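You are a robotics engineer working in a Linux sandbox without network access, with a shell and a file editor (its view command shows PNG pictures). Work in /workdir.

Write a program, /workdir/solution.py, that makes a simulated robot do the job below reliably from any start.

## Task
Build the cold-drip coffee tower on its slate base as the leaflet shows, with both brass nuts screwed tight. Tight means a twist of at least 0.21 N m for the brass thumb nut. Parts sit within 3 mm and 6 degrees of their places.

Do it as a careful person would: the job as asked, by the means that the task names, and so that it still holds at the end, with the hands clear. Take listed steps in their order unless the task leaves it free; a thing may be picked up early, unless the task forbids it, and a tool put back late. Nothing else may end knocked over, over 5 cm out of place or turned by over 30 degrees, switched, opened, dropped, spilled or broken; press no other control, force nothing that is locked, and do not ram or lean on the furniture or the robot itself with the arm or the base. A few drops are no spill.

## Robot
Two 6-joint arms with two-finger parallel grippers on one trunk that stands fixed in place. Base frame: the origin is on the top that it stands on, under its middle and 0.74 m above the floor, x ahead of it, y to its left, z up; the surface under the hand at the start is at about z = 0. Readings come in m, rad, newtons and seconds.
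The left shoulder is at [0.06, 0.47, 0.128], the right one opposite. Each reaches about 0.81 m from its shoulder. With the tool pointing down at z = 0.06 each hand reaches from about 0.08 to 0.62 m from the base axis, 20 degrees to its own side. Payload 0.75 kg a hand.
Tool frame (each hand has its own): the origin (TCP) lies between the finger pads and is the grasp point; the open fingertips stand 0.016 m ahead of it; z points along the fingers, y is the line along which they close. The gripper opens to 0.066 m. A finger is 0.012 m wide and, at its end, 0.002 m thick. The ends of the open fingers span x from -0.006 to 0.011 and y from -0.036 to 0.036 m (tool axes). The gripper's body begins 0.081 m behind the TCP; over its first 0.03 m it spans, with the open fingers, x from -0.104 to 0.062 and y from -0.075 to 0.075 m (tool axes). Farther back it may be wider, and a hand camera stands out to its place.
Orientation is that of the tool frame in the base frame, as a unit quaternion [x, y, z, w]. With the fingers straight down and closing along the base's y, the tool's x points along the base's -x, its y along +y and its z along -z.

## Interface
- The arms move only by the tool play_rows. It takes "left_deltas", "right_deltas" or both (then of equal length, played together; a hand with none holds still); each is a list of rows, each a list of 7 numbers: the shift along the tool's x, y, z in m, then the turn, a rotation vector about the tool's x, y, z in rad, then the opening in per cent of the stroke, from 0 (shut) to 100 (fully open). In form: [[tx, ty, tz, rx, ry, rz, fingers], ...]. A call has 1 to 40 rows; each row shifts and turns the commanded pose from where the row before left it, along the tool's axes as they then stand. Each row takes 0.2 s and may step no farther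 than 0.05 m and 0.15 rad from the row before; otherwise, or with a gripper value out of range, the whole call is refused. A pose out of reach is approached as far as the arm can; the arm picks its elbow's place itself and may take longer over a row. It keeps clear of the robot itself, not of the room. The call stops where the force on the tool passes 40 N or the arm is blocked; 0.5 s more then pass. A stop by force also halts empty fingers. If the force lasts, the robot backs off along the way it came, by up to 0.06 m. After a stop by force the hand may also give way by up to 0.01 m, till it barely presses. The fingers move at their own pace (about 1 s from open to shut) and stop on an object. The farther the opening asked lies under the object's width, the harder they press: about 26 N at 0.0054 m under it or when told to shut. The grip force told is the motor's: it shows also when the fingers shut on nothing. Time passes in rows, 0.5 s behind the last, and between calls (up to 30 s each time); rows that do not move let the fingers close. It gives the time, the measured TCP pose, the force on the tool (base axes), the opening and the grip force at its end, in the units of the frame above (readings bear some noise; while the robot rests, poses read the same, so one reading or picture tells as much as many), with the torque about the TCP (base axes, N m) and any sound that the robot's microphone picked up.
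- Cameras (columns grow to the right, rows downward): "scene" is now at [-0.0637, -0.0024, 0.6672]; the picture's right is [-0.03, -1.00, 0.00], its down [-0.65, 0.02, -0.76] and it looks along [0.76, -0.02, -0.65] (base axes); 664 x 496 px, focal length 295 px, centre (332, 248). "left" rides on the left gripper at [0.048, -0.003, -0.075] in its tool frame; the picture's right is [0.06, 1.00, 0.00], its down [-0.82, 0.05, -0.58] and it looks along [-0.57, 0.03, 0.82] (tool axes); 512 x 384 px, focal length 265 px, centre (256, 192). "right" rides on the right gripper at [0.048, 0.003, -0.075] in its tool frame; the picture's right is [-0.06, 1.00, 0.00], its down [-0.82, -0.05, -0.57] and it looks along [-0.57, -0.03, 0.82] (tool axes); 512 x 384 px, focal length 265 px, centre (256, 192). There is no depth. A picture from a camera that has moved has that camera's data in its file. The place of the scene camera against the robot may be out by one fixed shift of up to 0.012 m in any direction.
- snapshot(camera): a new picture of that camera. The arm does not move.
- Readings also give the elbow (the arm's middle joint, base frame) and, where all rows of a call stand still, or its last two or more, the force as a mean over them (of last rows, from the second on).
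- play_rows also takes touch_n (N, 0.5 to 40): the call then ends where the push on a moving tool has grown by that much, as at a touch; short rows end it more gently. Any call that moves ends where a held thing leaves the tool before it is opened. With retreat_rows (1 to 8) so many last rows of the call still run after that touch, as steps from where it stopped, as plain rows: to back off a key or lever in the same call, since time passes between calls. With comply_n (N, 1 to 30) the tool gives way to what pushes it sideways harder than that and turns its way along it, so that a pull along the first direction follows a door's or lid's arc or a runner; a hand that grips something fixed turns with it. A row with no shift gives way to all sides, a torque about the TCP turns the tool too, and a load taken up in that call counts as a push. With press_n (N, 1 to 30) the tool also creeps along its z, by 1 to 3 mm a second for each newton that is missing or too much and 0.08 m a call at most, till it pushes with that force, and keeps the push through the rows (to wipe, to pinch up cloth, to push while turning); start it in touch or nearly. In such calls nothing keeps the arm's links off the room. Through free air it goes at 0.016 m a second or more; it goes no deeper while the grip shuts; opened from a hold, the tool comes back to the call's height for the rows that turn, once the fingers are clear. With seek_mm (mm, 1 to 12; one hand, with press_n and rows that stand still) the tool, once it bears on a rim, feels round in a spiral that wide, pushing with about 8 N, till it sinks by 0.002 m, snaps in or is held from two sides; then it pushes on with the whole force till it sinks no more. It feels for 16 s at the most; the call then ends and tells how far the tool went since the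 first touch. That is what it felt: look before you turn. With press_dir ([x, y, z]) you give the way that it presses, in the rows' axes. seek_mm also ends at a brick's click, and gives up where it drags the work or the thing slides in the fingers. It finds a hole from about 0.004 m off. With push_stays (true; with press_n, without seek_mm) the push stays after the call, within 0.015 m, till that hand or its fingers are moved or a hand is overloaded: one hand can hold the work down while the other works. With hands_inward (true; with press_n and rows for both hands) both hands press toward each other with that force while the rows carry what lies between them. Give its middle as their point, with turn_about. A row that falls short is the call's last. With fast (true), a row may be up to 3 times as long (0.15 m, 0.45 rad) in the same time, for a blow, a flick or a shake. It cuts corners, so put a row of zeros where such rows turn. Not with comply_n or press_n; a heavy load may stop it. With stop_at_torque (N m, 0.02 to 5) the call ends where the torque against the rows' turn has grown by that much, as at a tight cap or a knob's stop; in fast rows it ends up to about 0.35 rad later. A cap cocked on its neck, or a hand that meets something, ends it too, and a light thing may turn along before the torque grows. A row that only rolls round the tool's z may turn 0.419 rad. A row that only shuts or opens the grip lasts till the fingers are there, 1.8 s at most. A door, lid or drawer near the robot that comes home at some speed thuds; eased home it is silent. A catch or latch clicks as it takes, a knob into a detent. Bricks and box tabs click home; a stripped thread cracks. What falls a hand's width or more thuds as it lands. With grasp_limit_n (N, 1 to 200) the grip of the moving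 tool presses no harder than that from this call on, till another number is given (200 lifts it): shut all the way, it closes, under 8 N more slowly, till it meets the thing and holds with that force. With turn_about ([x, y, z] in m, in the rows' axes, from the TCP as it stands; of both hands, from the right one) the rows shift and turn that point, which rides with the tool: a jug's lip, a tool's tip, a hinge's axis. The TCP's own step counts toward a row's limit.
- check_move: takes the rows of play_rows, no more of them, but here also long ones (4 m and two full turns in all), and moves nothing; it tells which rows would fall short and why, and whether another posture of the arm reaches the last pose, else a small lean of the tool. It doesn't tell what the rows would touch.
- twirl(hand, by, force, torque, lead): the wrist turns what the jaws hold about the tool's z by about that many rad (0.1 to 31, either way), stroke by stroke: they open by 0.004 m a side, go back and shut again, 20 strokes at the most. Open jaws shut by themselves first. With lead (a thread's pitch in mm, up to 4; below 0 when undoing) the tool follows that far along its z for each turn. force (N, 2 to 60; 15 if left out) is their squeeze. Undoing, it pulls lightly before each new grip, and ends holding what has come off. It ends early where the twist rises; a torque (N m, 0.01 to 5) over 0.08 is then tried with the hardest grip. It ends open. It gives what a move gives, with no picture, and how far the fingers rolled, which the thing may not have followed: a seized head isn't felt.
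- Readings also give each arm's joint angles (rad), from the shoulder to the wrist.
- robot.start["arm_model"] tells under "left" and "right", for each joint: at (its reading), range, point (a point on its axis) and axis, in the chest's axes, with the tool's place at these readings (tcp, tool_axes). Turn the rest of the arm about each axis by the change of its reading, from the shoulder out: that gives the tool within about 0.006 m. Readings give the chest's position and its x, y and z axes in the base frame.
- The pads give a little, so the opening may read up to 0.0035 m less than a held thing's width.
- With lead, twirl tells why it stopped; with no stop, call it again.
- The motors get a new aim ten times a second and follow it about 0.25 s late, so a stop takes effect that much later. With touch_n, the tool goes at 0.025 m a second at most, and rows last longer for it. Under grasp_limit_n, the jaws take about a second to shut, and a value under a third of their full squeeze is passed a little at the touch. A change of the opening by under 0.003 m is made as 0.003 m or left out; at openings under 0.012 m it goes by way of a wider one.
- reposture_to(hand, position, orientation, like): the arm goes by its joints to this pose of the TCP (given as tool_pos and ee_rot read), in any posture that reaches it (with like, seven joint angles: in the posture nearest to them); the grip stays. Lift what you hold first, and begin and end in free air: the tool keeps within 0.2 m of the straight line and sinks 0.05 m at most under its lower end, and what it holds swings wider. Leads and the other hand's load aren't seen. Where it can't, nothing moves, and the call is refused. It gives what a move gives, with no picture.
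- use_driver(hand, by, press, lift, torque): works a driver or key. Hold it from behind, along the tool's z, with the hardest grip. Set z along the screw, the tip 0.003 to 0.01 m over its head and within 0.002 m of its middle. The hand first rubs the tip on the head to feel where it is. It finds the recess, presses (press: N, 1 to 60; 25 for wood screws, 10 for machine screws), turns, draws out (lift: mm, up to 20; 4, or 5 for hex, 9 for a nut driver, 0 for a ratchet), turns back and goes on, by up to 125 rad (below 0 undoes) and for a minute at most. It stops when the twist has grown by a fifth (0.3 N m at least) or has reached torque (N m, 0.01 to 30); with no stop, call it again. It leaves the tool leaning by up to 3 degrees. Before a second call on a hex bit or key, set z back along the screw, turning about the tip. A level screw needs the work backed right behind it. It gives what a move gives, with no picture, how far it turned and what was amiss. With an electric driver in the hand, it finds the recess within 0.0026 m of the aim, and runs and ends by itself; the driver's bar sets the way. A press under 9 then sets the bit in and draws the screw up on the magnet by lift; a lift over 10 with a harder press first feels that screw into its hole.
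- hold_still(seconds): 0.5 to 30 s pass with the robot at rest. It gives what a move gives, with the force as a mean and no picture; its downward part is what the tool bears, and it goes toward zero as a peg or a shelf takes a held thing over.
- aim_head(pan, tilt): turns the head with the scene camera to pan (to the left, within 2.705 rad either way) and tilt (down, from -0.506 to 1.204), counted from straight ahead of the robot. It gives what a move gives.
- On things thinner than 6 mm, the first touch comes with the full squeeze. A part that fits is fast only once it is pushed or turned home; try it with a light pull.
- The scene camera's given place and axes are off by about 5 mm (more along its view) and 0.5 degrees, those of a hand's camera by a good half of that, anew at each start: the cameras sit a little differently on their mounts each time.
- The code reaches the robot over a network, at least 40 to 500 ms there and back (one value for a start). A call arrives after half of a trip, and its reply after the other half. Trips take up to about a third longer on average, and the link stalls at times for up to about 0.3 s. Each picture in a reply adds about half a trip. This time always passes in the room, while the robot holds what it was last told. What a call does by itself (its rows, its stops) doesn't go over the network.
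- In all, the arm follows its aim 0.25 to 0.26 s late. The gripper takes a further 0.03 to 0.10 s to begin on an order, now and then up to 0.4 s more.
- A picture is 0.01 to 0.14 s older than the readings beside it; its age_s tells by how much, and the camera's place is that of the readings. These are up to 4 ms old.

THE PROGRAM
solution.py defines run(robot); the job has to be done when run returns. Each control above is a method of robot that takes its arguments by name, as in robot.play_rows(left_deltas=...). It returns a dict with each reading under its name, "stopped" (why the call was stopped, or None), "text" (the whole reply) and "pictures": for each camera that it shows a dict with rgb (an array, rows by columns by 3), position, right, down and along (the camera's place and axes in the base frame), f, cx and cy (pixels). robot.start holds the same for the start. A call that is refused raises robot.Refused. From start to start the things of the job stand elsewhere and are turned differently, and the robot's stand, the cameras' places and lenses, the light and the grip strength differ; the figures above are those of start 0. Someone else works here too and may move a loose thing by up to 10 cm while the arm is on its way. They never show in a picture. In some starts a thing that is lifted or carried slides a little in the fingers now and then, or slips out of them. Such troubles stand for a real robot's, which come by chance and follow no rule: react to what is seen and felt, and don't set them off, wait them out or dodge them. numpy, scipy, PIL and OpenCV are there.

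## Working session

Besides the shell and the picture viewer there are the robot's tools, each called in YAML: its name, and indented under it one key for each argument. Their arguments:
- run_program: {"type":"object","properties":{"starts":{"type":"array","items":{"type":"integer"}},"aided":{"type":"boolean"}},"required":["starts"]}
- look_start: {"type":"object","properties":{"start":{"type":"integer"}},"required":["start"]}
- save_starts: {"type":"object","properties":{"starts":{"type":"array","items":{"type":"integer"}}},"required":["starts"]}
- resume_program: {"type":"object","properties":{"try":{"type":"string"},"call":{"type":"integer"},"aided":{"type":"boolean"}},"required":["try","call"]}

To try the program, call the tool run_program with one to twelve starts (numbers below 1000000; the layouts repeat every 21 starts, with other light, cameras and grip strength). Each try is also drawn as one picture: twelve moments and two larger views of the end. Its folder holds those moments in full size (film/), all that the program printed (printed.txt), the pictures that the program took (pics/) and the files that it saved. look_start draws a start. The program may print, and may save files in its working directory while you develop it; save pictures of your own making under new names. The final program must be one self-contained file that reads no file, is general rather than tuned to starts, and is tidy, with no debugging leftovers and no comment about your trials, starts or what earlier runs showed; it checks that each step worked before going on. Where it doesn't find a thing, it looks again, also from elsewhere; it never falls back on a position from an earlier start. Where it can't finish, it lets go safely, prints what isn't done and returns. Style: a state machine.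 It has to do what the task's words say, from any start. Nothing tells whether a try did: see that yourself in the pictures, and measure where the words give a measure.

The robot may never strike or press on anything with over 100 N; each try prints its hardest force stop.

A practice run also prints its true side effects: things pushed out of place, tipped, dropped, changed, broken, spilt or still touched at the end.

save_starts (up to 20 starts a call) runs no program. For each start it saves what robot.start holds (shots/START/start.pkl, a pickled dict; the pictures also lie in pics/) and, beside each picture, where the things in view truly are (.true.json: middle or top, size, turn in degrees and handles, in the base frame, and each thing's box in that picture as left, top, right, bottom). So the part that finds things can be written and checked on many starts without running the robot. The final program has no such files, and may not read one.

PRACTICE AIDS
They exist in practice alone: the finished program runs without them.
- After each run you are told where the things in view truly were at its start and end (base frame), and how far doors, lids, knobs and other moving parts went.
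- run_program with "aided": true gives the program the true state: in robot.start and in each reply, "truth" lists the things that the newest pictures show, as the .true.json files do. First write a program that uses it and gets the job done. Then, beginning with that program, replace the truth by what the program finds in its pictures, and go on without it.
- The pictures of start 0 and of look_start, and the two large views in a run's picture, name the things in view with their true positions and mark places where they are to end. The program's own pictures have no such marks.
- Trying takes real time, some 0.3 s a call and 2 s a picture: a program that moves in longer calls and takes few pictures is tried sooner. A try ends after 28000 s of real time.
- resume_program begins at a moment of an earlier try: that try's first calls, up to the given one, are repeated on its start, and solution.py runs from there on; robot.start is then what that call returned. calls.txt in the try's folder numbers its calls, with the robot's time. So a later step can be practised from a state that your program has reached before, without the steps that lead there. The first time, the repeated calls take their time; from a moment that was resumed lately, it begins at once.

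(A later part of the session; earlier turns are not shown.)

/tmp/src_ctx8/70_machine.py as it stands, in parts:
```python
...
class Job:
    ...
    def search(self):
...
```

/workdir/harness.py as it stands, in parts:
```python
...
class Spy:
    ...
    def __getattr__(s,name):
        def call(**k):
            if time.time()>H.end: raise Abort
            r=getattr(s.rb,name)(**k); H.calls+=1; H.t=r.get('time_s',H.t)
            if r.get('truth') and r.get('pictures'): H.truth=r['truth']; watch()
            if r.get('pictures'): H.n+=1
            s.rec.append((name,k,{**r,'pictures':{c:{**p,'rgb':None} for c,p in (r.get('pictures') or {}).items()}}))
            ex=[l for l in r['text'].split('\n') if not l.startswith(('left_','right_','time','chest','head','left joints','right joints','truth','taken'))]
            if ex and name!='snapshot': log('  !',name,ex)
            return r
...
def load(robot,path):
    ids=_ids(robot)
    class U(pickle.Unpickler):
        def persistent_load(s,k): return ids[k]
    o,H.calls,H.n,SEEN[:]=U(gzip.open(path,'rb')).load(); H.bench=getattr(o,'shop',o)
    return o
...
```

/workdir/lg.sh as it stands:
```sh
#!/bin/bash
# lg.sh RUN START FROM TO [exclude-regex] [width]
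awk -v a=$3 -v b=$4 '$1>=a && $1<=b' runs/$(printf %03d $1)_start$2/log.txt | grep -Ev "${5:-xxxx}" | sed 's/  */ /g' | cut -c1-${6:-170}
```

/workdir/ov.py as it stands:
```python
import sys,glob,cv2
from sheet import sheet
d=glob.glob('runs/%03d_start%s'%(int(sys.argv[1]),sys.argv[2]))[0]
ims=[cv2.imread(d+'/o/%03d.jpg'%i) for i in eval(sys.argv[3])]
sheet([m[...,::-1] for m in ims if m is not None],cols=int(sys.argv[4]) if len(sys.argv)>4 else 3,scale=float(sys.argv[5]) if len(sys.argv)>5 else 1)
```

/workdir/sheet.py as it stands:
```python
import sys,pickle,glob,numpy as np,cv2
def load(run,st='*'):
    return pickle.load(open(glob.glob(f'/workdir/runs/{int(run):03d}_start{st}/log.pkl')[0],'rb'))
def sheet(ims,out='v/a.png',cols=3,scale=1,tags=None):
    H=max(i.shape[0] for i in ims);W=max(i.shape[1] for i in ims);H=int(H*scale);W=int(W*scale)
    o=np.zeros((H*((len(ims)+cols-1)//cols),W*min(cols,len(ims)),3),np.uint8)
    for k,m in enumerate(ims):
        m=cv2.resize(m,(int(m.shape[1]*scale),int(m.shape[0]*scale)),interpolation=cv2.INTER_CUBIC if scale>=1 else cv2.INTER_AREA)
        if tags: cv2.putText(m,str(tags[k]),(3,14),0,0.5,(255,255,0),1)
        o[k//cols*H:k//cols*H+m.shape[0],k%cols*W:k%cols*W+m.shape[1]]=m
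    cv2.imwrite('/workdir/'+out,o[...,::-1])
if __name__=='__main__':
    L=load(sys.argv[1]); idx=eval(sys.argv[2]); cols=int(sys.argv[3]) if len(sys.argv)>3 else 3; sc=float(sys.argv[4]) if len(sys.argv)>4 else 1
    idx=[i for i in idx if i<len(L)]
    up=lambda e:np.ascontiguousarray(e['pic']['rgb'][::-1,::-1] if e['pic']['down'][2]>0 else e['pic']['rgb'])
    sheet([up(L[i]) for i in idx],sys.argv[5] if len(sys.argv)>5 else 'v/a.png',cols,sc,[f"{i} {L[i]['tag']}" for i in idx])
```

View /workdir/v/a.png

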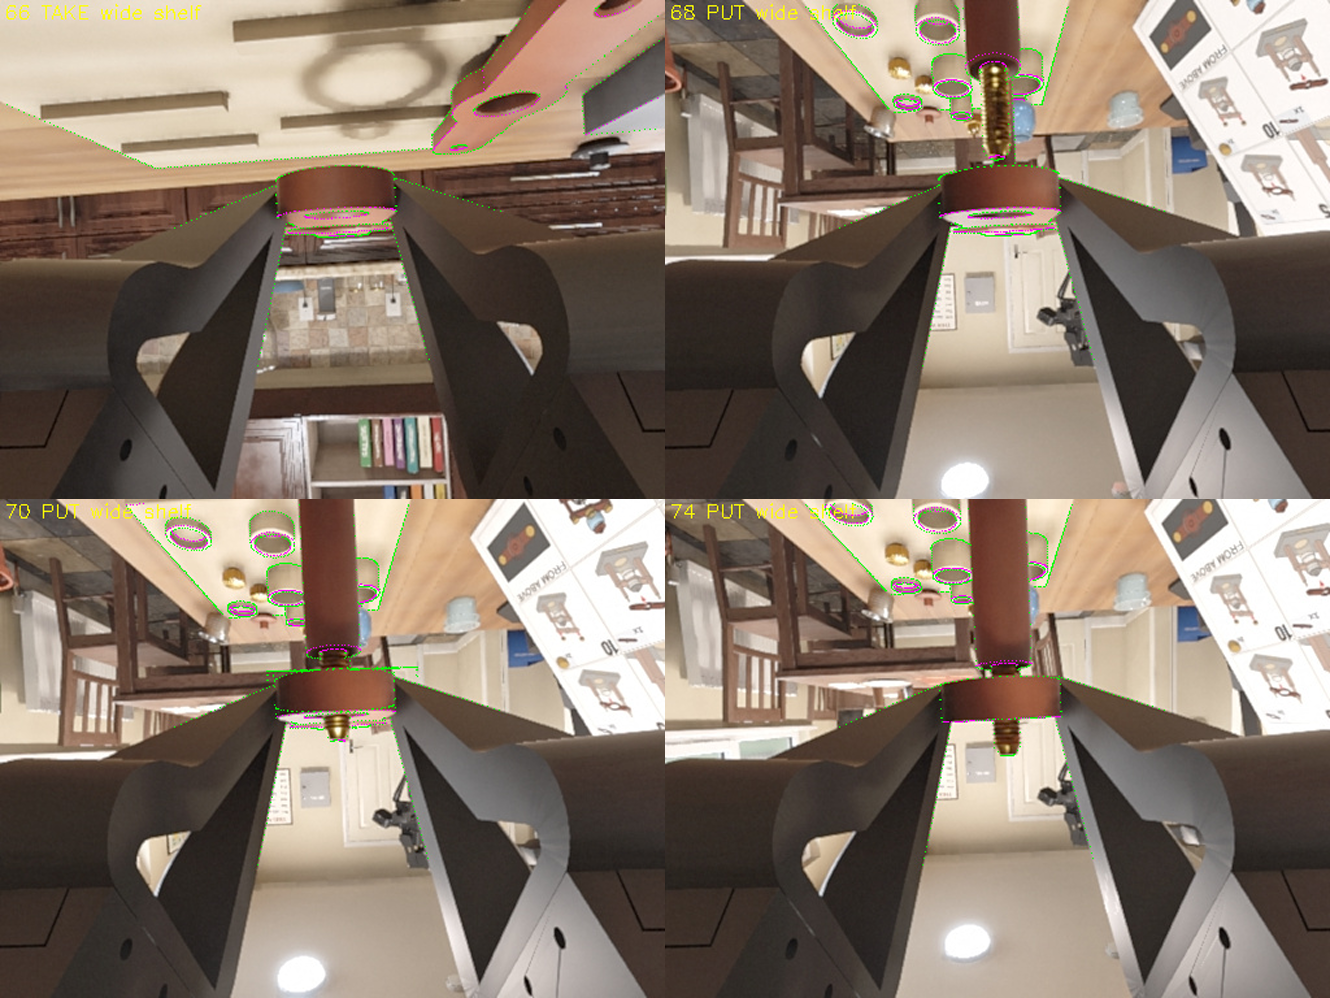

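```bash
cd /workdir && cat > puts.py <<'E'
import re,glob,sys
# attempts per put, with lean/roll
for f in sorted(glob.glob('runs/%03d_*/log.txt'%int(sys.argv[1]))):
    out=[];cur=None
    for l in open(f):
        if '=====' in l:
            m=re.search(r'===== (\w+) (.*) pic (\d+)',l)
            if cur and cur[2]: out.append('%s%s:%d'%(cur[0][:4],cur[2],int(m[3])-cur[1]-2))
            cur=[m[2],int(m[3]),''] if m[1]=='PUT' else None
        if 'PUTTING' in l and cur: m=re.search(r'l *(-?\d+) r(\d)',l); cur[2]=m[1]+'ba'[int(m[2])]
    print(f.split('/')[1][9:],' '.join(out))
E
python3 puts.py 31; grep -E "=====|PRINT|WAY|PUTTING" runs/031_start35/log.txt | sed 's/  */ /g' | cut -c1-150 | awk '($1>245 && $1<400) || $1>880' | grep -v "PLAN\|in place"
```

```text
21 post66a:1 post74a:2 cara49a:1 funn56b:1 wide39b:1 beak50a:1 siev50a:1 spre32a:1 narr44b:1 nut44a:-1 nut49b:1 nut32a:1 drip51a:1 glob50a:1 stop48a:1
22 post5b:1 post84b:3 post65a:1 cara44a:1
24 post66a:1 post57a:1 cara62b:1 funn42a:1 funn41a:1
26 post75a:1 post65a:1 cara50a:1 funn63b:1 wide45b:1 beak74a:1 siev42a:1 spre32a:1 narr44b:1 nut38a:1 nut33a:1 drip38a:-2 drip29a:1 drip56a:1 glob43a:1 stop49a:1
31 post65a:1 post74a:2 cara48a:1 funn41b:1 wide32b:1 beak49a:1 siev50a:1 spre40a:1 narr34b:1 nut37a:1 nut51a:1 drip39a:1 glob51a:1 stop49a:1
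33 post65a:1 post65a:1 cara44a:1 funn49a:1 wide54b:7 wide59b:7 wide59b:7
35 post5a:1 post57a:2 post75a:1 cara50a:1 funn56b:1 wide50b:-1 wide66b:-1 wide55b:1 beak50a:1 siev50a:1 spre32a:1 narr9b:1 narr35a:1 nut20a:1 nut33a:1 drip75a:1
39 post65a:1 post74a:1 cara57a:1 funn33a:1 funn46a:1
 261 ===== TAKE carafe pic 55 t 785 cpu 195
 261 WAY carafe tilt 16.5 err [ 0. -0.3 0.3] ttilt 16 left 4.5 1.4 b 84 l 50 r1 q3 1.43 q4 0.53 q5 1.85 Seat
 263 PRINT TAKE: the left arm fell short: out of reach
 263 ===== RECOVER carafe pic 55 t 804 cpu 196
 266 ===== TAKE carafe pic 55 t 807 cpu 201
 266 WAY carafe tilt 16.5 err [ 0. -0.3 0.3] ttilt 16 left 4.6 1.8 b 84 l 50 r1 q3 1.42 q4 0.54 q5 1.79 Seat
 277 ===== PUT carafe pic 58 t 841 cpu 202
 277 PUTTING 2.6 b 0 l 50 r1 q3 1.52 q4 1.13 q5 0.84
 293 ===== TAKE funnel pic 61 t 877 cpu 205
 293 WAY funnel tilt 3.5 err [ 0.9 -0. 0.2] ttilt 0 left 5.8 1.6 b -68 l 57 r0 q3 1.00 q4 -1.15 q5 0.72 Seat
 304 ===== PUT funnel pic 64 t 903 cpu 206
 304 PUTTING 3.4 b 2 l 56 r0 q3 1.49 q4 1.20 q5 0.93
 324 ===== TAKE wide shelf pic 67 t 954 cpu 209
 324 WAY wide shelf tilt 0.2 err [-0.2 -0. 0.3] ttilt 0 right 5.1 2.9 b 7 l 55 r0 q3 2.43 q4 -2.12 q5 0.57 Seat
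 338 ===== PUT wide shelf pic 70 t 996 cpu 210
 338 PUTTING 1.6 b 88 l 50 r0 q3 1.10 q4 0.96 q5 0.91
 341 PRINT PUT: the wide shelf has shifted in the hand
 341 ===== RECOVER wide shelf pic 71 t 1007 cpu 211
 344 ===== PUT wide shelf pic 71 t 1012 cpu 211
 344 PUTTING 3.6 b 89 l 66 r0 q3 1.24 q4 1.41 q5 0.88
 346 PRINT PUT: the wide shelf has shifted in the hand
 346 ===== RECOVER wide shelf pic 72 t 1015 cpu 212
 349 ===== PUT wide shelf pic 72 t 1020 cpu 212
 349 PUTTING 6.4 b 90 l 55 r0 q3 1.12 q4 1.10 q5 0.92
 382 ===== TAKE beaker pic 75 t 1095 cpu 216
 382 WAY beaker tilt 2.1 err [-0.4 1.1 -0.8] ttilt 0 left 3.8 1.9 b 60 l 51 r1 q3 1.90 q4 0.88 q5 1.38 Seat
 394 ===== PUT beaker pic 78 t 1130 cpu 217
 394 PUTTING 1.7 b 0 l 50 r1 q3 1.42 q4 0.95 q5 0.97
 975 ===== TAKE dripper pic 140 t 2784 cpu 256
 975 WAY dripper tilt 89.9 err [-0.2 0.7 0.9] ttilt 90 left 5.3 2.4 b-100 l 22 r0 q3 1.30 q4 -0.36 q5 1.39 Seat
 987 ===== PUT dripper pic 143 t 2816 cpu 257
 987 PUTTING 2.1 b 0 l 75 r1 q3 1.54 q4 1.50 q5 1.04
1006 ===== TAKE globe pic 146 t 2864 cpu 260
1006 WAY globe tilt 0.1 err [-0.7 0.3 0.5] ttilt 0 left 1.7 0.9 b -88 l 42 r1 q3 2.10 q4 -0.77 q5 1.21 Seat
1017 ===== PUT globe pic 149 t 2891 cpu 261
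1017 PUTTING 0.5 b -60 l 43 r1 q3 1.25 q4 -0.34 q5 0.95
1078 PRINT PUT: the globe does not go down
```

```bash
cd /workdir && ./lg.sh 31 35 245 263 "xxx" 170 | cut -c1-190; echo; ./lg.sh 31 35 338 352 "nudge|LOWER" 150 | grep grasp;  echo; ./lg.sh 31 35 998 1036 "nudge" 150
```

```text
 245 fit 54 sup 0.88 len 685 | 0.88 post tilt 0.5 err [0.7 0.5 1. ] ttilt 0 grasp [-0.5 -0.1 -0.2 -0.4 -0.1 0.7]
 245 fit 54 sup 0.88 len 685 | 0.88 post tilt 0.5 err [0.7 0.5 1. ] ttilt 0 grasp [ 0. 0. -0.1 -0.2 0. 0. ]
 245 fit 54 sup 0.88 len 685 | 0.88 post tilt 0.5 err [0.7 0.5 1. ] ttilt 0 grasp [ 0. 0. -0. -0. 0. 0.]
 245 fit 54 sup 0.94 len 417
 245 fit 54 sup 0.75 len 837 | 0.83 base tilt 0.0 err [-0.2 0.4 0.2] ttilt 0
 246 ! play_rows ['stops so far: 4']
 246 nudge miss [ 0.1 -0.7 -1.5 -0. 0.2 0.3] z 32.7 F [-0.3 0.2 0.5] lead [ 1.8 11.7 3.2 -0.6 -3. -0.1]
 247 ! play_rows ['stops so far: 4']
 247 nudge miss [ 0.3 -0.6 1.9 0.1 0.1 0.3] z 29.3 F [-2.7 -0.7 1.5] lead [-1.7 7.6 6.1 -0.4 -0.7 -0.4]
 248 ! play_rows ['stops so far: 4']
 248 nudge miss [-1.1 0.1 0.5 0.1 0.2 0.3] z 30.7 F [ 1.8 1.6 -3.6] lead [ -2.5 -10.4 -3.6 1.7 6.5 -1. ]
 249 ! play_rows ['stops so far: 4']
 249 nudge miss [-1.9 -0.5 -0.2 -0.1 0.4 0.3] z 31.4 F [ 4. 3. -1.5] lead [-1.7 -9.2 0.1 -3.6 6.2 5.8]
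 250 ! play_rows ['stops so far: 4']
 250 nudge miss [ 0.8 0. 0.3 -0.1 0.1 -0.2] z 30.9 F [ 6.1 3.4 -2.7] lead [-1.6 -9.5 1.4 0.3 0. 1.8]
 251 ! play_rows ['stops so far: 4']
 251 LOWER miss [ 0.9 0.2 -0.1 0.2 0.2 0.3] z 26.0 F [ 0.3 -0.3 2.4] lead [ 2.7 12. 3.2 -3.3 -6.8 1.9]
 252 ! play_rows ['stops so far: 4']
 252 LOWER miss [ 0.1 -0.7 -1.6 0.5 0.9 0.6] z 22.5 F [3.1 1.6 2. ] lead [ 1.1 12.4 10.7 5.6 -5.4 -2.3]
 253 ! play_rows ['stops so far: 4']
 253 LOWER miss [ 0.4 -0.1 -0.1 0.9 0.8 1.1] z 16.0 F [0.1 0. 2.3] lead [ 1.1 11.3 9.7 6. -2.7 -6. ]
 254 ! play_rows ['stops so far: 4']
 254 LOWER miss [ 0.3 -0.1 -0.5 0.9 1. 1.4] z 11.4 F [1.8 0.6 2.9] lead [ 1.1 12.2 8.5 4.6 -2.2 -4.7]
 255 ! play_rows ['stops so far: 4']
 255 LOWER miss [ 0.4 -0.5 -4. 0.5 0.5 2.1] z 9.9 F [-3.8 -3.4 5.8] lead [ 3.7 15.2 9.1 -3.6 -6.4 -16.9]
 256 ! play_rows ['stops so far: 4']
 256 LOWER miss [ 0.2 -1. -7.8 0.3 0.3 2.7] z 8.7 F [ 1.7 -1.3 5.8] lead [ 5.9 18.2 13.3 -5.7 -11. -28.8]
 257 ! play_rows ['stops so far: 4']
 257 LOWER miss [-0.4 -1.5 -9.6 -0.1 0.4 3.2] z 8.4 F [-0.6 -1.8 8.4] lead [ 6.8 19.8 11.5 -16.1 -11.9 -25.5]
 258 ! play_rows ['stops so far: 4']
 259 ! play_rows ['stops so far: 4']
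 259 grip 33.9 -> 33.9 force 0.0
 260 ! play_rows ['stops so far: 4']
 261 TRUTH MOVED cherry post ([0.48, 0.013, 0.141], 0) -> [0.481, 0.015, 0.119] 0
 261 fit 55 sup 0.93 len 571
 261 fit 55 sup 0.84 len 1025 | 0.91 base tilt 0.0 err [-0.3 0.9 0.2] ttilt 0
 261 fit 55 sup 0.85 len 531 | 0.85 post tilt 0.1 err [ 0.2 2.3 -0. ] ttilt 0
 261 ===== PLAN post pic 55 t 785 cpu 190
 261 ACCEPT post tilt 0.1 err [ 0.2 2.3 -0. ] ttilt 0 miss [ 0.1 1.5 -0.2] true miss [ 0. 0. -0.2]
 261 PRINT The post is in place.
 261 ===== PLAN carafe pic 55 t 785 cpu 190
 261 ===== TAKE carafe pic 55 t 785 cpu 195
 261 WAY carafe tilt 16.5 err [ 0. -0.3 0.3] ttilt 16 left 4.5 1.4 b 84 l 50 r1 q3 1.43 q4 0.53 q5 1.85 Seat
 262 ! play_rows ['stops so far: 4']
 263 ! play_rows ["left hand out of reach, approached as far as the arm can: row 16 (row 16: the arm can't take that pose from this posture; short by 0.012 m and 0.035 ra
 263 PRINT TAKE: the left arm fell short: out of reach
 263 ===== RECOVER carafe pic 55 t 804 cpu 196

 338 fit 70 sup 0.66 len 581 | 0.66 wide shelf tilt 0.6 err [-1.9 0.5 0.6] ttilt 0 grasp [ 0.3 0.2 0. -0.1 -0.2 0. ]
 338 fit 70 sup 0.72 len 334 | 0.72 wide shelf tilt 4.4 err [-3.7 -0.2 15.4] ttilt 0 grasp [-1.6 -0.6 2.3 0. -0. -0.6]
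 338 fit 70 sup 0.86 len 435 | 0.86 wide shelf tilt 4.8 err [-2.4 -0.1 15.9] ttilt 0 grasp [-0.9 -0.6 1. -0.3 -0.3 -0.4]
 341 fit 71 sup 0.34 len 261 | 0.34 wide shelf tilt 3.2 err [ 0.7 -1.8 14.7] ttilt 5 grasp [-0.8 -0.1 -0.1 -1.4 1.7 0.6]
 341 fit 71 sup 0.58 len 708 | 0.58 wide shelf tilt 16.5 err [ 1.5 -7.9 -14.1] ttilt 5 grasp [ 1. 0.2 -2.4 1. -0.2 0.5]
 341 fit 71 sup 0.61 len 713 | 0.61 wide shelf tilt 16.5 err [ 1.6 -8.5 -14. ] ttilt 5 grasp [ 0.2 -0.1 -0.5 -0. 0. 0.3]
 346 fit 72 sup 0.56 len 715 | 0.56 wide shelf tilt 0.9 err [ 3. -4.3 -15.8] ttilt 11 grasp [ 0.3 -0.2 -0.9 -0. -0. 0.9]
 346 fit 72 sup 0.77 len 574 | 0.77 wide shelf tilt 10.1 err [ 2.5 -0.2 -1.5] ttilt 11 grasp [ 0.8 0.7 -2.1 0.4 -2.3 0.3]
 346 fit 72 sup 0.74 len 576 | 0.74 wide shelf tilt 10.3 err [ 2.7 -0.4 -1.3] ttilt 11 grasp [ 0.1 -0. -0.2 0.1 -0.2 0. ]
 351 fit 73 sup 0.73 len 578 | 0.73 wide shelf tilt 0.2 err [ 2.4 -0.6 -1.5] ttilt 1 grasp [ 0.3 -0.1 -0.5 0.2 0. 0.1]
 351 fit 73 sup 0.71 len 578 | 0.71 wide shelf tilt 0.4 err [ 2.6 -0.6 -1.3] ttilt 1 grasp [ 0.2 -0.1 -0.3 0.2 0. 0.2]
 351 fit 73 sup 0.71 len 575 | 0.71 wide shelf tilt 0.4 err [ 3. -0.6 -1.2] ttilt 1 grasp [-0. -0. -0. 0.3 -0.1 0.2]

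 998 ! play_rows ['stops so far: 4']
 998 LOWER miss [ 1.2 0.4 3.3 -0. -0.7 0.6] z 198.5 F [ 1.9 -3. 1. ] lead [ 3.6 10.7 -2.9 -4.2 1.1 9.2]
 999 ! play_rows ['stops so far: 4']
 999 LOWER miss [-0.4 -0.2 -2.1 0.3 -0.5 0.5] z 197.6 F [-0.3 -1.1 1.5] lead [ 1.2 12.5 11.5 5.2 -4.4 -5.8]
1000 ! play_rows ['stops so far: 4']
1000 LOWER miss [-0.7 0.3 -2.2 0.5 -0.7 1.1] z 192.7 F [-1.6 -0.8 1.6] lead [-0.7 14. 10.7 3.5 2.2 -6.8]
1001 ! play_rows ['stops so far: 4']
1001 LOWER miss [-2.1 -0.2 -2.6 -0. 0. 1.5] z 188.1 F [ 3.9 -5. 5.5] lead [ -1.4 9.8 9.1 -16.5 -3.8 -0.5]
1002 ! play_rows ['stops so far: 4']
1002 LOWER miss [-2.1 -0.2 -7.5 -0. 0.6 1.7] z 188.1 F [ 2.1 -6.4 8.7] lead [ -2.3 16.2 12.2 -18.5 -4.8 -9.6]
1003 ! play_rows ['stops so far: 4']
1004 ! play_rows ['stops so far: 4']
1004 grip 50.2 -> 50.2 force 0.1
1005 ! play_rows ['stops so far: 4']
1006 TRUTH MOVED brass dripper ([0.482, 0.081, 0.245], 1) -> [0.482, 0.081, 0.211] 0
1006 fit 146 sup 0.88 len 521
1006 fit 146 sup 0.80 len 2983 | 0.94 base tilt 0.0 err [-0.8 -0.5 0.2] ttilt 0
1006 fit 146 sup 0.78 len 337 | 0.78 dripper tilt 0.6 err [-2.1 -0.8 0.2] ttilt 0
1006 ===== PLAN dripper pic 146 t 2864 cpu 259
1006 ACCEPT dripper tilt 0.6 err [-2.1 -0.8 0.2] ttilt 0 miss [-0.3 0.7 0.3] true miss [1. 1. 0.]
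1006 PRINT The dripper is in place.
1006 ===== PLAN globe pic 146 t 2864 cpu 259
1006 ===== TAKE globe pic 146 t 2864 cpu 260
1006 WAY globe tilt 0.1 err [-0.7 0.3 0.5] ttilt 0 left 1.7 0.9 b -88 l 42 r1 q3 2.10 q4 -0.77 q5 1.21 Seat
1007 ! play_rows ['stops so far: 4']
1008 ! play_rows ['stops so far: 4']
1009 fit 147 sup 0.97 len 546
1009 fit 147 sup 0.71 len 1153
1009 audit 147 globe 0.54
1009 fit 147 sup 0.61 len 705 | 0.61 globe tilt 2.0 err [-0.3 0.7 -0.7] ttilt 0
1010 ! play_rows ['stops so far: 4']
1011 fit 148 sup 0.54 len 944 | 0.54 globe tilt 2.3 err [-0.2 0.7 -0.8] ttilt 0
1012 ! play_rows ['stops so far: 4']
1013 ! play_rows ['stops so far: 4']
1014 ! play_rows ['stops so far: 4']
1015 ! play_rows ['stops so far: 4']
1015 grip 0.0 -> 55.0 force 32.2
1016 ! play_rows ['stops so far: 4']
1017 fit 149 sup 0.51 len 1146 | 0.51 globe tilt 4.5 err [ 0.9 1.7 -1. ] ttilt 0 grasp [-0.6 -0.1 -0.9 -0.4 -2.1 -0.1]
1017 fit 149 sup 0.51 len 1146 | 0.51 globe tilt 4.5 err [ 0.9 1.7 -1. ] ttilt 0 grasp [-0.6 -0.1 -0.9 -0.4 -2.1 -0.1]
1017 fit 149 sup 0.51 len 1125 | 0.51 globe tilt 4.7 err [ 0.7 1.8 -0.9] ttilt 0 grasp [-0.1 0.2 -0.1 -0.3 -0.2 -0.3]
1017 fit 149 sup 0.96 len 399
1017 fit 149 sup 0.66 len 1130
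1017 ===== PUT globe pic 149 t 2891 cpu 261
1017 PUTTING 0.5 b -60 l 43 r1 q3 1.25 q4 -0.34 q5 0.95
1018 ! play_rows ['stops so far: 4']
1019 fit 150 sup 0.52 len 1122 | 0.52 globe tilt 1.4 err [-0.9 0.8 -1.1] ttilt 3 grasp [-0.8 -0. -0.4 0.2 -1.9 0.3]
1019 fit 150 sup 0.52 len 1122 | 0.52 globe tilt 1.4 err [-0.9 0.8 -1.1] ttilt 3 grasp [-0.2 0. 0.5 0.8 0.2 0.2]
1019 fit 150 sup 0.51 len 1122 | 0.51 globe tilt 1.5 err [-0.8 0.9 -1.1] ttilt 3 grasp [-0. -0.1 0. 0.2 -0. 0. ]
1019 fit 150 sup 0.93 len 402
1019 fit 150 sup 0.79 len 1572 | 0.77 base tilt 0.0 err [-0.6 -0. 0.2] ttilt 0
1019 audit 150
1020 ! play_rows ['stops so far: 4']
1021 fit 151 sup 0.52 len 1146 | 0.52 globe tilt 1.2 err [-0.4 0.6 -1.7] ttilt 4 grasp [-0.6 -0.3 -0.1 1. -1. 0.6]
1021 fit 151 sup 0.53 len 1125 | 0.53 globe tilt 0.9 err [-0.6 0.6 -1.7] ttilt 4 grasp [ 0.2 -0.2 0.3 0.6 0.7 0.1]
1021 fit 151 sup 0.53 len 1145 | 0.53 globe tilt 2.7 err [ 0.3 0.8 -1.6] ttilt 4 grasp [ 0.2 -0.7 0.1 1.7 0.7 0.7]
1021 fit 151 sup 0.96 len 402
1021 fit 151 sup 0.79 len 1268 | 0.88 base tilt 0.0 err [-0.5 0. 0.2] ttilt 0
1022 ! play_rows ['stops so far: 4']
1023 ! play_rows ['stops so far: 4']
1023 LOWER miss [-0.2 0.3 -0.2 0.1 0.4 -0. ] z 232.7 F [ 0.6 -1.4 3.1] lead [ 0.9 12.3 2.1 2.1 4.3 -5.5]
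1024 ! play_rows ['stops so far: 4']
1024 LOWER miss [-0.7 1. -3.3 0.4 0.3 -0.1] z 230.8 F [ 0.6 -1.3 4.8] lead [-0.6 11.7 10.9 4.2 1.1 -0.6]
1025 ! play_rows ['stops so far: 4']
1025 LOWER miss [-1.7 1.8 -8. 1. 0.6 -0.6] z 230.5 F [ 5.3 -3.2 11.6] lead [-1.3 16. 15. 4. 7. 9.1]
1026 ! play_rows ['stops so far: 4']
1026 LOWER miss [ -2.2 2.3 -10.1 1.4 0.8 -0.8] z 230.5 F [ 2.6 -1.4 9.9] lead [-2.6 16. 20.2 7.5 6.7 9.8]
1027 ! play_rows ['stops so far: 4']
1028 fit 152 sup 0.50 len 1119 | 0.50 globe tilt 1.8 err [-1.5 0.2 -1.2] ttilt 3 grasp [-0.8 0.3 -0.3 -0.2 -1.6 -0.2]
1028 fit 152 sup 0.50 len 1145 | 0.50 globe tilt 0.4 err [-0.6 0.5 -1.2] ttilt 3 grasp [-0.1 -0.2 -0.1 0.5 -0.1 0.2]
1028 fit 152 sup 0.55 len 1117 | 0.55 globe tilt 2.7 err [ 0.7 0.5 -1.3] ttilt 3 grasp [ 0.4 -1. 0.4 2. 1.3 1.1]
1028 fit 152 sup 0.96 len 402
1028 fit 152 sup 0.79 len 1232 | 0.88 base tilt 0.0 err [-0.4 0.1 0.2] ttilt 0
1029 ! play_rows ['stops so far: 4']
1030 ! play_rows ['stops so far: 4']
1030 LOWER miss [ 0.2 -0.3 -0.4 0.2 0.7 -0.6] z 230.8 F [-1.4 1.9 1.7] lead [ 2.3 12.6 5.3 -5.9 -0.6 7. ]
1031 ! play_rows ['stops so far: 4']
1031 LOWER miss [-0.3 1. -5.3 1.1 0.8 -0.4] z 230.7 F [-1. 1.1 4. ] lead [-1.8 16.2 8.4 10.7 2.9 -3.3]
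1032 ! play_rows ['stops so far: 4']
1032 LOWER miss [ -1.8 1.6 -10.1 1.7 1.1 -0.7] z 230.7 F [ 4.1 -2.7 12.9] lead [-4.6 16.9 20. 12.3 1.9 4.3]
1033 ! play_rows ['stops so far: 4']
1034 fit 153 sup 0.53 len 1122 | 0.53 globe tilt 3.6 err [-0.9 0.9 -1.3] ttilt 5 grasp [-0.1 0.3 0. -0.9 -0.2 -0.3]
1034 fit 153 sup 0.56 len 1148 | 0.56 globe tilt 1.2 err [ 1.3 0.7 -1.6] ttilt 5 grasp [ 0.3 -0.3 0.4 0.7 1. 0.2]
1034 fit 153 sup 0.57 len 1158 | 0.57 globe tilt 1.4 err [ 1.4 0.7 -1.6] ttilt 5 grasp [ 0. -0.1 0.1 0.3 0.2 -0. ]
1034 fit 153 sup 0.94 len 402
1034 fit 153 sup 0.81 len 1043 | 0.85 base tilt 0.0 err [-0.6 -0. 0.2] ttilt 0
1035 ! play_rows ['stops so far: 4']
1036 ! play_rows ['stops so far: 4']
1036 LOWER miss [-0.6 0.3 -0.4 0.5 0.7 -0.1] z 231.7 F [0.4 0.1 3.1] lead [-2.2 8. 11. 2.5 -3.7 -2.1]
```

```bash
cd /workdir && python3 ov.py 31 35 "[146,150,151,153]" 2 1.3; python3 - <<'E'
import pickle,numpy as np
st,rec=pickle.load(open('/workdir/runs/031_start35/rec.pkl','rb'))
for i,(n,k,r) in enumerate(rec):
    if n=='snapshot' and 990<i<1060:
        T=r['truth']; T=T['things'] if isinstance(T,dict) else T
        print(i+1,[(t['name'][:9],t['centre'],t.get('tilt')) for t in T if any(w in t['name'] for w in ('globe','dripper','narrow','base')) and 'stopper' not in t['name']])
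E
```

```text
992 [('slate tow', [0.481, 0.08, 0.013], 0), ('narrow to', [0.481, 0.081, 0.212], 0), ('brass dri', [0.482, 0.081, 0.245], 1), ('blue wate', [0.389, 0.42, 0.043], 0)]
1006 [('slate tow', [0.481, 0.08, 0.013], 0), ('narrow to', [0.481, 0.081, 0.212], 0), ('brass dri', [0.482, 0.081, 0.211], 0), ('blue wate', [0.389, 0.42, 0.043], 0)]
1009 [('slate tow', [0.481, 0.08, 0.013], 0), ('narrow to', [0.481, 0.081, 0.212], 0), ('brass dri', [0.482, 0.081, 0.211], 0), ('blue wate', [0.389, 0.42, 0.043], 0)]
1011 [('slate tow', [0.481, 0.08, 0.013], 0), ('narrow to', [0.481, 0.081, 0.212], 0), ('brass dri', [0.482, 0.081, 0.211], 0), ('blue wate', [0.389, 0.42, 0.043], 0)]
1017 [('slate tow', [0.481, 0.08, 0.013], 0), ('narrow to', [0.481, 0.081, 0.212], 0), ('brass dri', [0.482, 0.081, 0.211], 0), ('blue wate', [0.387, 0.42, 0.095], 0)]
1019 [('slate tow', [0.481, 0.08, 0.013], 0), ('narrow to', [0.481, 0.081, 0.212], 0), ('brass dri', [0.482, 0.081, 0.211], 0), ('blue wate', [0.456, 0.117, 0.318], 3)]
1021 [('slate tow', [0.481, 0.08, 0.013], 0), ('narrow to', [0.481, 0.081, 0.212], 0), ('brass dri', [0.482, 0.081, 0.211], 0), ('blue wate', [0.483, 0.08, 0.272], 4)]
1028 [('slate tow', [0.481, 0.08, 0.013], 0), ('narrow to', [0.481, 0.081, 0.211], 0), ('brass dri', [0.482, 0.081, 0.21], 0), ('blue wate', [0.482, 0.079, 0.27], 3)]
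1034 [('slate tow', [0.481, 0.08, 0.013], 0), ('narrow to', [0.481, 0.081, 0.212], 0), ('brass dri', [0.481, 0.081, 0.211], 0), ('blue wate', [0.479, 0.079, 0.27], 5)]
1041 [('slate tow', [0.481, 0.08, 0.013], 0), ('narrow to', [0.481, 0.081, 0.211], 0), ('brass dri', [0.482, 0.081, 0.21], 0), ('blue wate', [0.478, 0.078, 0.272], 5)]
1047 [('slate tow', [0.481, 0.08, 0.013], 0), ('narrow to', [0.481, 0.081, 0.211], 0), ('brass dri', [0.482, 0.081, 0.21], 0), ('blue wate', [0.48, 0.081, 0.272], 5)]
1053 [('slate tow', [0.481, 0.08, 0.013], 0), ('narrow to', [0.481, 0.081, 0.212], 0), ('brass dri', [0.481, 0.081, 0.211], 0), ('blue wate', [0.477, 0.079, 0.272], 5)]
1060 [('slate tow', [0.481, 0.08, 0.013], 0), ('narrow to', [0.481, 0.081, 0.212], 0), ('brass dri', [0.482, 0.081, 0.211], 0), ('blue wate', [0.48, 0.079, 0.272], 5)]
```

View /workdir/v/a.png

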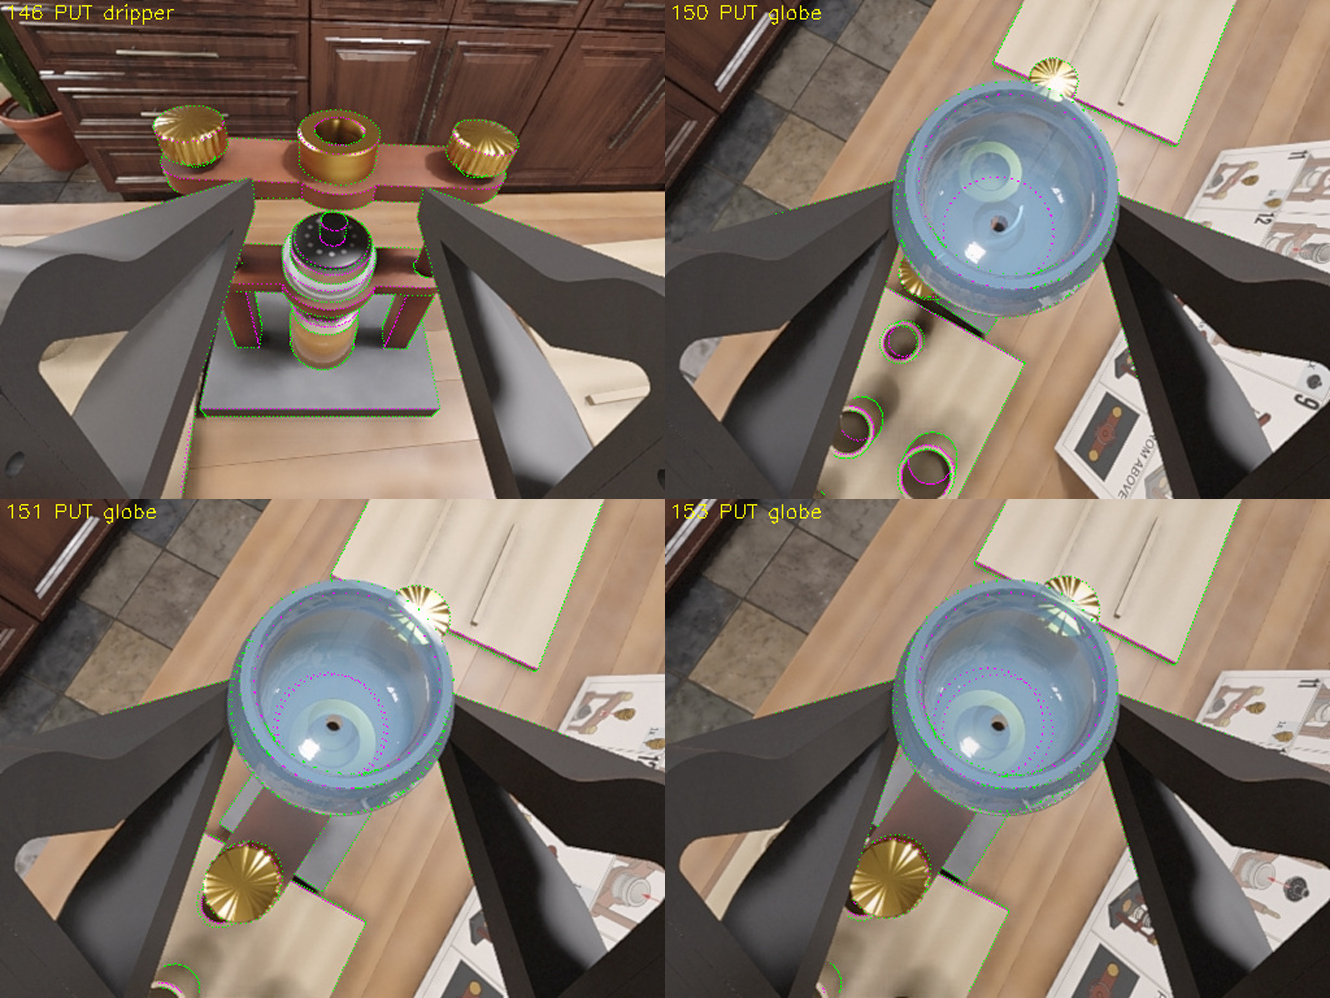

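```bash
cd /workdir && sed -i "s/'truth','taken'))\]/'truth','taken','stops so'))]/" harness.py && grep -n "GLOBE\|^def \|^class \|^[A-Z_]* =" src/25_things.py | cut -c1-200; sed -n '/^GLOBE/,+3p' src/25_things.py; ./lg.sh 31 24 225 305 "nudge|LOWER|stops so|sup [0-9.]* len [0-9]*$|base tilt" 150
```

```text
3:def finger(side):
14:def shelf(boss, middle, ends):
23:def ring_seat(x, y, outer, top):
27:def turned(*profile):
31:FINGERS = {side: finger(side) for side in (1, -1)}
32:GRIPPER = Solid([box((-25, -72, -100), (25, 72, -71)), box((-26, -26, -222), (26, 26, -100)),
35:FOREARM_HULL = Solid([box((-42, -42, -40), (42, 42, 330))])
38:BASE = Solid([Slab(rectangle(94.8, 59.7), 1.7, BASE_TOP), box((-75, -40, 0), (75, 40, 2))],
41:FRAME_BOARD = Solid([Slab(rectangle(139.6, 129.5), 0, 7.8)]
44:GLASS_BOARD = Solid([Slab(rectangle(139.6, 129.5), 0, 8)]
48:LEAFLET = Solid([Block([(x, y, z) for x in (-210, 210) for y, z in ((-97, 4), (-93, 0), (50, 261), (46, 265))],
54:POST = Solid([Slab(rectangle(6.9, 6.9), -18, 0), Slab(rectangle(9.95, 9.95), 0, 99.8),
56:WIDE_SHELF = shelf(33, 25.2, 8.6)
57:NARROW_SHELF = shelf(23, 13.2, 5)
58:CARAFE = turned((25.9, 0), (27.9, 2), (27.9, 41), (26.2, 48.5), (22.4, 56.4), (22.4, 62.7), (19.3, 62.7), (19.3, 4))
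59:FUNNEL = turned((8, 0), (17, 12), (17, 17.3), (26.1, 17.3), (26.1, 29.6), (22, 29.6), (1.8, 8))
60:BEAKER = turned((20, 0), (23.5, 5.5), (23.5, 33), (28.8, 33), (28.8, 45.5), (21.7, 45.5), (21.7, 4))
61:SIEVE = turned((16.8, 0), (20.2, 5.1), (20.2, 30.7), (24.8, 30.7), (24.8, 39.7), (17.8, 39.7), (17.8, 4))
62:SPREADER = turned((14.4, 0), (16.5, 2.7), (16.5, 7.5), (22.1, 7.5), (22.1, 10), (7.4, 11.3), (7.4, 24))
63:NUT = turned((4.5, 13), (4.5, 0), (7.6, 0), (7.6, 6), (14.15, 6), (14.15, 16.9), (1, 18.7))
64:DRIPPER = turned((1.8, 0), (3.3, 10.5), (9.3, 12.6), (12.1, 18), (12.1, 28.3), (17.7, 28.3), (17.7, 43.9),
66:GLOBE = turned((7.3, 0), (9, 2.1), (9, 11.8), (20.3, 14.9), (27, 25.2), (27.7, 34.2), (27.7, 43.1), (26.4, 51.8),
68:STOPPER = turned((15, 0), (17.5, 3), (17.5, 7), (21.9, 7), (21.9, 10), (7.4, 11.7), (7.4, 24.3))
GLOBE = turned((7.3, 0), (9, 2.1), (9, 11.8), (20.3, 14.9), (27, 25.2), (27.7, 34.2), (27.7, 43.1), (26.4, 51.8),
               (21.3, 61), (21.3, 68), (18.5, 68), (18.5, 20))
STOPPER = turned((15, 0), (17.5, 3), (17.5, 7), (21.9, 7), (21.9, 10), (7.4, 11.7), (7.4, 24.3))

 229 grip 58.2 -> 58.1 force 0.1
 231 TRUTH MOVED amber glass carafe ([0.514, 0.019, 0.062], 2) -> [0.516, 0.019, 0.052] 0
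 231 fit 57 sup 0.71 len 471 | 0.71 carafe tilt 0.2 err [-0.9 -0.9 0.1] ttilt 0
 231 ===== PLAN carafe pic 57 t 792 cpu 175
 231 ACCEPT carafe tilt 0.2 err [-0.9 -0.9 0.1] ttilt 0 miss [ 0.4 0.1 -0. ] true miss [ 0. 0. -0.2]
 231 PRINT The carafe is in place.
 231 ===== PLAN funnel pic 57 t 792 cpu 175
 231 ===== TAKE funnel pic 57 t 792 cpu 191
 231 WAY funnel tilt 1.7 err [-1.1 0.4 0.7] ttilt 0 left 9.8 0.8 b -79 l 12 r1 q3 1.30 q4 -0.15 q5 1.10 Place
 233 audit 58 funnel 0.62 globe 0.54 spreader 0.67
 233 fit 58 sup 0.69 len 472 | 0.69 funnel tilt 0.8 err [-0.2 -0.1 -0.1] ttilt 0
 235 fit 59 sup 0.65 len 600 | 0.65 funnel tilt 0.6 err [-0.2 -0. -0.2] ttilt 0
 239 grip 0.0 -> 50.7 force 32.8
 241 fit 60 sup 0.62 len 671 | 0.62 funnel tilt 0.8 err [-1.2 -0.1 -0.8] ttilt 0 grasp [ 0.1 0. 0.4 -0.4 -0.3 -0. ]
 241 fit 60 sup 0.70 len 732 | 0.70 funnel tilt 31.4 err [-1.6 3.4 0.9] ttilt 0 grasp [-1.3 -0.1 1.1 -2.4 5. -1.1]
 241 fit 60 sup 0.70 len 717 | 0.70 funnel tilt 30.6 err [-1.7 3.4 0.6] ttilt 0 grasp [-0.2 -0.1 0.2 -0.7 0.9 -0.3]
 241 ===== PUT funnel pic 60 t 831 cpu 191
 241 PUTTING 0.5 b-130 l 42 r1 q3 2.33 q4 -0.86 q5 1.01
 243 fit 61 sup 0.69 len 709 | 0.69 funnel tilt 0.3 err [ 2.2 1.9 -0.1] ttilt 30 grasp [-0.2 -0.3 0.3 -1.5 1.1 -0.6]
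 243 fit 61 sup 0.69 len 702 | 0.69 funnel tilt 0.3 err [ 2.1 1.8 -0.2] ttilt 30 grasp [-0.1 -0.2 0.2 -0.9 0.5 -0.3]
 243 fit 61 sup 0.70 len 709 | 0.70 funnel tilt 0.6 err [ 2.2 1.9 -0.1] ttilt 30 grasp [ 0.1 -0. -0.1 -0.3 -0.3 -0.1]
 243 audit 61
 245 fit 62 sup 0.66 len 716 | 0.66 funnel tilt 0.3 err [ 1.8 2.1 -1.1] ttilt 30 grasp [-0.2 -0.1 0.3 -0.8 1.1 -0.4]
 245 fit 62 sup 0.65 len 715 | 0.65 funnel tilt 0.3 err [ 1.8 2. -1.2] ttilt 30 grasp [-0.1 0.1 0.1 0.1 0.3 0.1]
 245 fit 62 sup 0.65 len 701 | 0.65 funnel tilt 1.0 err [ 1.6 1.9 -1.5] ttilt 30 grasp [-0.2 0. 0.3 0.2 0.9 0.1]
 252 grip 65.7 -> 65.3 force 0.1
 254 TRUTH MOVED china funnel ([0.21, 0.206, 0.031], 30) -> [0.207, 0.206, 0.015] 32
 254 fit 63 sup 0.61 len 532 | 0.61 funnel tilt 2.5 err [ 0.2 3.3 -1.2] ttilt 32
 254 ===== PLAN funnel pic 63 t 865 cpu 192
 254 ===== TAKE funnel pic 63 t 865 cpu 194
 254 WAY funnel tilt 2.5 err [ 0.2 3.3 -1.2] ttilt 32 right 7.9 3.4 b 30 l 59 r0 q3 0.66 q4 -1.11 q5 1.00 Seat
 255 PRINT TAKE: no free way for the arm
 255 ===== RECOVER funnel pic 63 t 875 cpu 194
 257 grip 75.3 -> 65.3 force 0.0
 259 grip 66.0 -> 66.0 force 0.1
 259 ===== PLAN funnel pic 63 t 881 cpu 194
 259 ===== TAKE funnel pic 63 t 881 cpu 213
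 259 WAY funnel tilt 2.5 err [ 0.2 3.3 -1.2] ttilt 32 right 10.4 5.9 b 30 l 59 r0 q3 0.66 q4 -1.11 q5 1.00 Seat
 259 PRINT TAKE: no free way for the arm
 259 ===== RECOVER funnel pic 63 t 881 cpu 214
 260 grip 75.3 -> 65.3 force 0.1
 261 grip 76.0 -> 66.0 force 0.0
 261 ===== PLAN funnel pic 63 t 903 cpu 214
 261 ===== TAKE funnel pic 63 t 903 cpu 232
 261 WAY funnel tilt 2.5 err [ 0.2 3.3 -1.2] ttilt 32 left 10.8 0.9 b-136 l 44 r0 q3 2.29 q4 -0.84 q5 1.09 Place
 263 LOSE funnel tilt 2.5 err [ 0.2 3.3 -1.2] ttilt 32
 263 audit 64 funnel 0.22
 263 PRINT TAKE: the funnel is not where it was
 263 ===== RECOVER funnel pic 64 t 930 cpu 232
 264 grip 75.3 -> 65.3 force 0.1
 265 grip 76.0 -> 66.0 force 0.0
 265 ===== SEARCH funnel pic 64 t 934 cpu 232
 273 near 0.54 funnel tilt 31.2 err [-0.6 -1.1 -0.1] ttilt 32
 274 ===== PLAN funnel pic 68 t 962 cpu 236
 274 ===== TAKE funnel pic 68 t 962 cpu 252
 274 WAY funnel tilt 31.2 err [-0.6 -1.1 -0.1] ttilt 32 left 11.7 1.7 b-113 l 42 r1 q3 2.50 q4 -1.09 q5 0.83 Place
 276 audit 69 funnel 0.36
 276 fit 69 sup 0.64 len 471 | 0.64 funnel tilt 31.5 err [-0.5 -0.8 -0.6] ttilt 32
 278 fit 70 sup 0.63 len 607 | 0.63 funnel tilt 32.0 err [-0.5 -0.9 -0.6] ttilt 32
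 281 grip 0.0 -> 50.7 force 33.0
 283 fit 71 sup 0.61 len 695 | 0.61 funnel tilt 32.4 err [-0.6 -0.9 -0.7] ttilt 32 grasp [ 0.2 -0. 0.2 0.9 -0.4 0.1]
 283 fit 71 sup 0.67 len 709 | 0.67 funnel tilt 9.4 err [ 1.2 2.1 -1.7] ttilt 32 grasp [-0.3 -0.3 1. -3.2 2.5 -1.5]
 283 fit 71 sup 0.69 len 710 | 0.69 funnel tilt 8.4 err [ 1.1 2.1 -1.7] ttilt 32 grasp [-0.1 -0.1 0. -1. 0.4 -0.5]
 283 ===== PUT funnel pic 71 t 1002 cpu 252
 283 PUTTING 0.6 b-128 l 41 r1 q3 2.35 q4 -0.88 q5 0.98
 285 fit 72 sup 0.69 len 710 | 0.69 funnel tilt 0.2 err [ 1.5 2.3 -0.8] ttilt 29 grasp [-0. -0.1 0. -0.8 0.4 -0.4]
 285 fit 72 sup 0.70 len 705 | 0.70 funnel tilt 0.5 err [ 1.5 2.3 -0.8] ttilt 29 grasp [ 0. -0. 0. -0.1 0. -0.1]
 285 fit 72 sup 0.70 len 705 | 0.70 funnel tilt 0.6 err [ 1.5 2.4 -0.8] ttilt 29 grasp [ 0. -0. 0. 0. -0. -0.1]
 285 audit 72
 287 fit 73 sup 0.65 len 709 | 0.65 funnel tilt 0.8 err [ 1.1 1.8 -1.3] ttilt 29 grasp [-0.3 0.1 0.4 -0.2 1.3 -0.1]
 287 fit 73 sup 0.65 len 709 | 0.65 funnel tilt 0.8 err [ 1.1 1.8 -1.3] ttilt 29 grasp [-0.2 0.2 0.3 0.3 0.9 0.1]
 287 fit 73 sup 0.65 len 708 | 0.65 funnel tilt 1.0 err [ 1.1 1.8 -1.4] ttilt 29 grasp [-0. 0. 0.1 0.2 0.2 0. ]
 295 grip 65.7 -> 66.0 force 0.0
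 297 TRUTH MOVED china funnel ([0.209, 0.207, 0.03], 29) -> [0.21, 0.205, 0.015] 32
 297 fit 74 sup 0.60 len 526 | 0.60 funnel tilt 0.9 err [ 1.9 4. -0.6] ttilt 32
 297 ===== PLAN funnel pic 74 t 1034 cpu 253
 297 ===== TAKE funnel pic 74 t 1034 cpu 272
 297 WAY funnel tilt 0.9 err [ 1.9 4. -0.6] ttilt 32 left 9.2 1.5 b-149 l 61 r0 q3 2.10 q4 -0.83 q5 1.43 Seat
 300 LOSE funnel tilt 0.9 err [ 1.9 3. -0.6] ttilt 32
 300 audit 75 funnel 0.16
 300 PRINT TAKE: the funnel is not where it was
```

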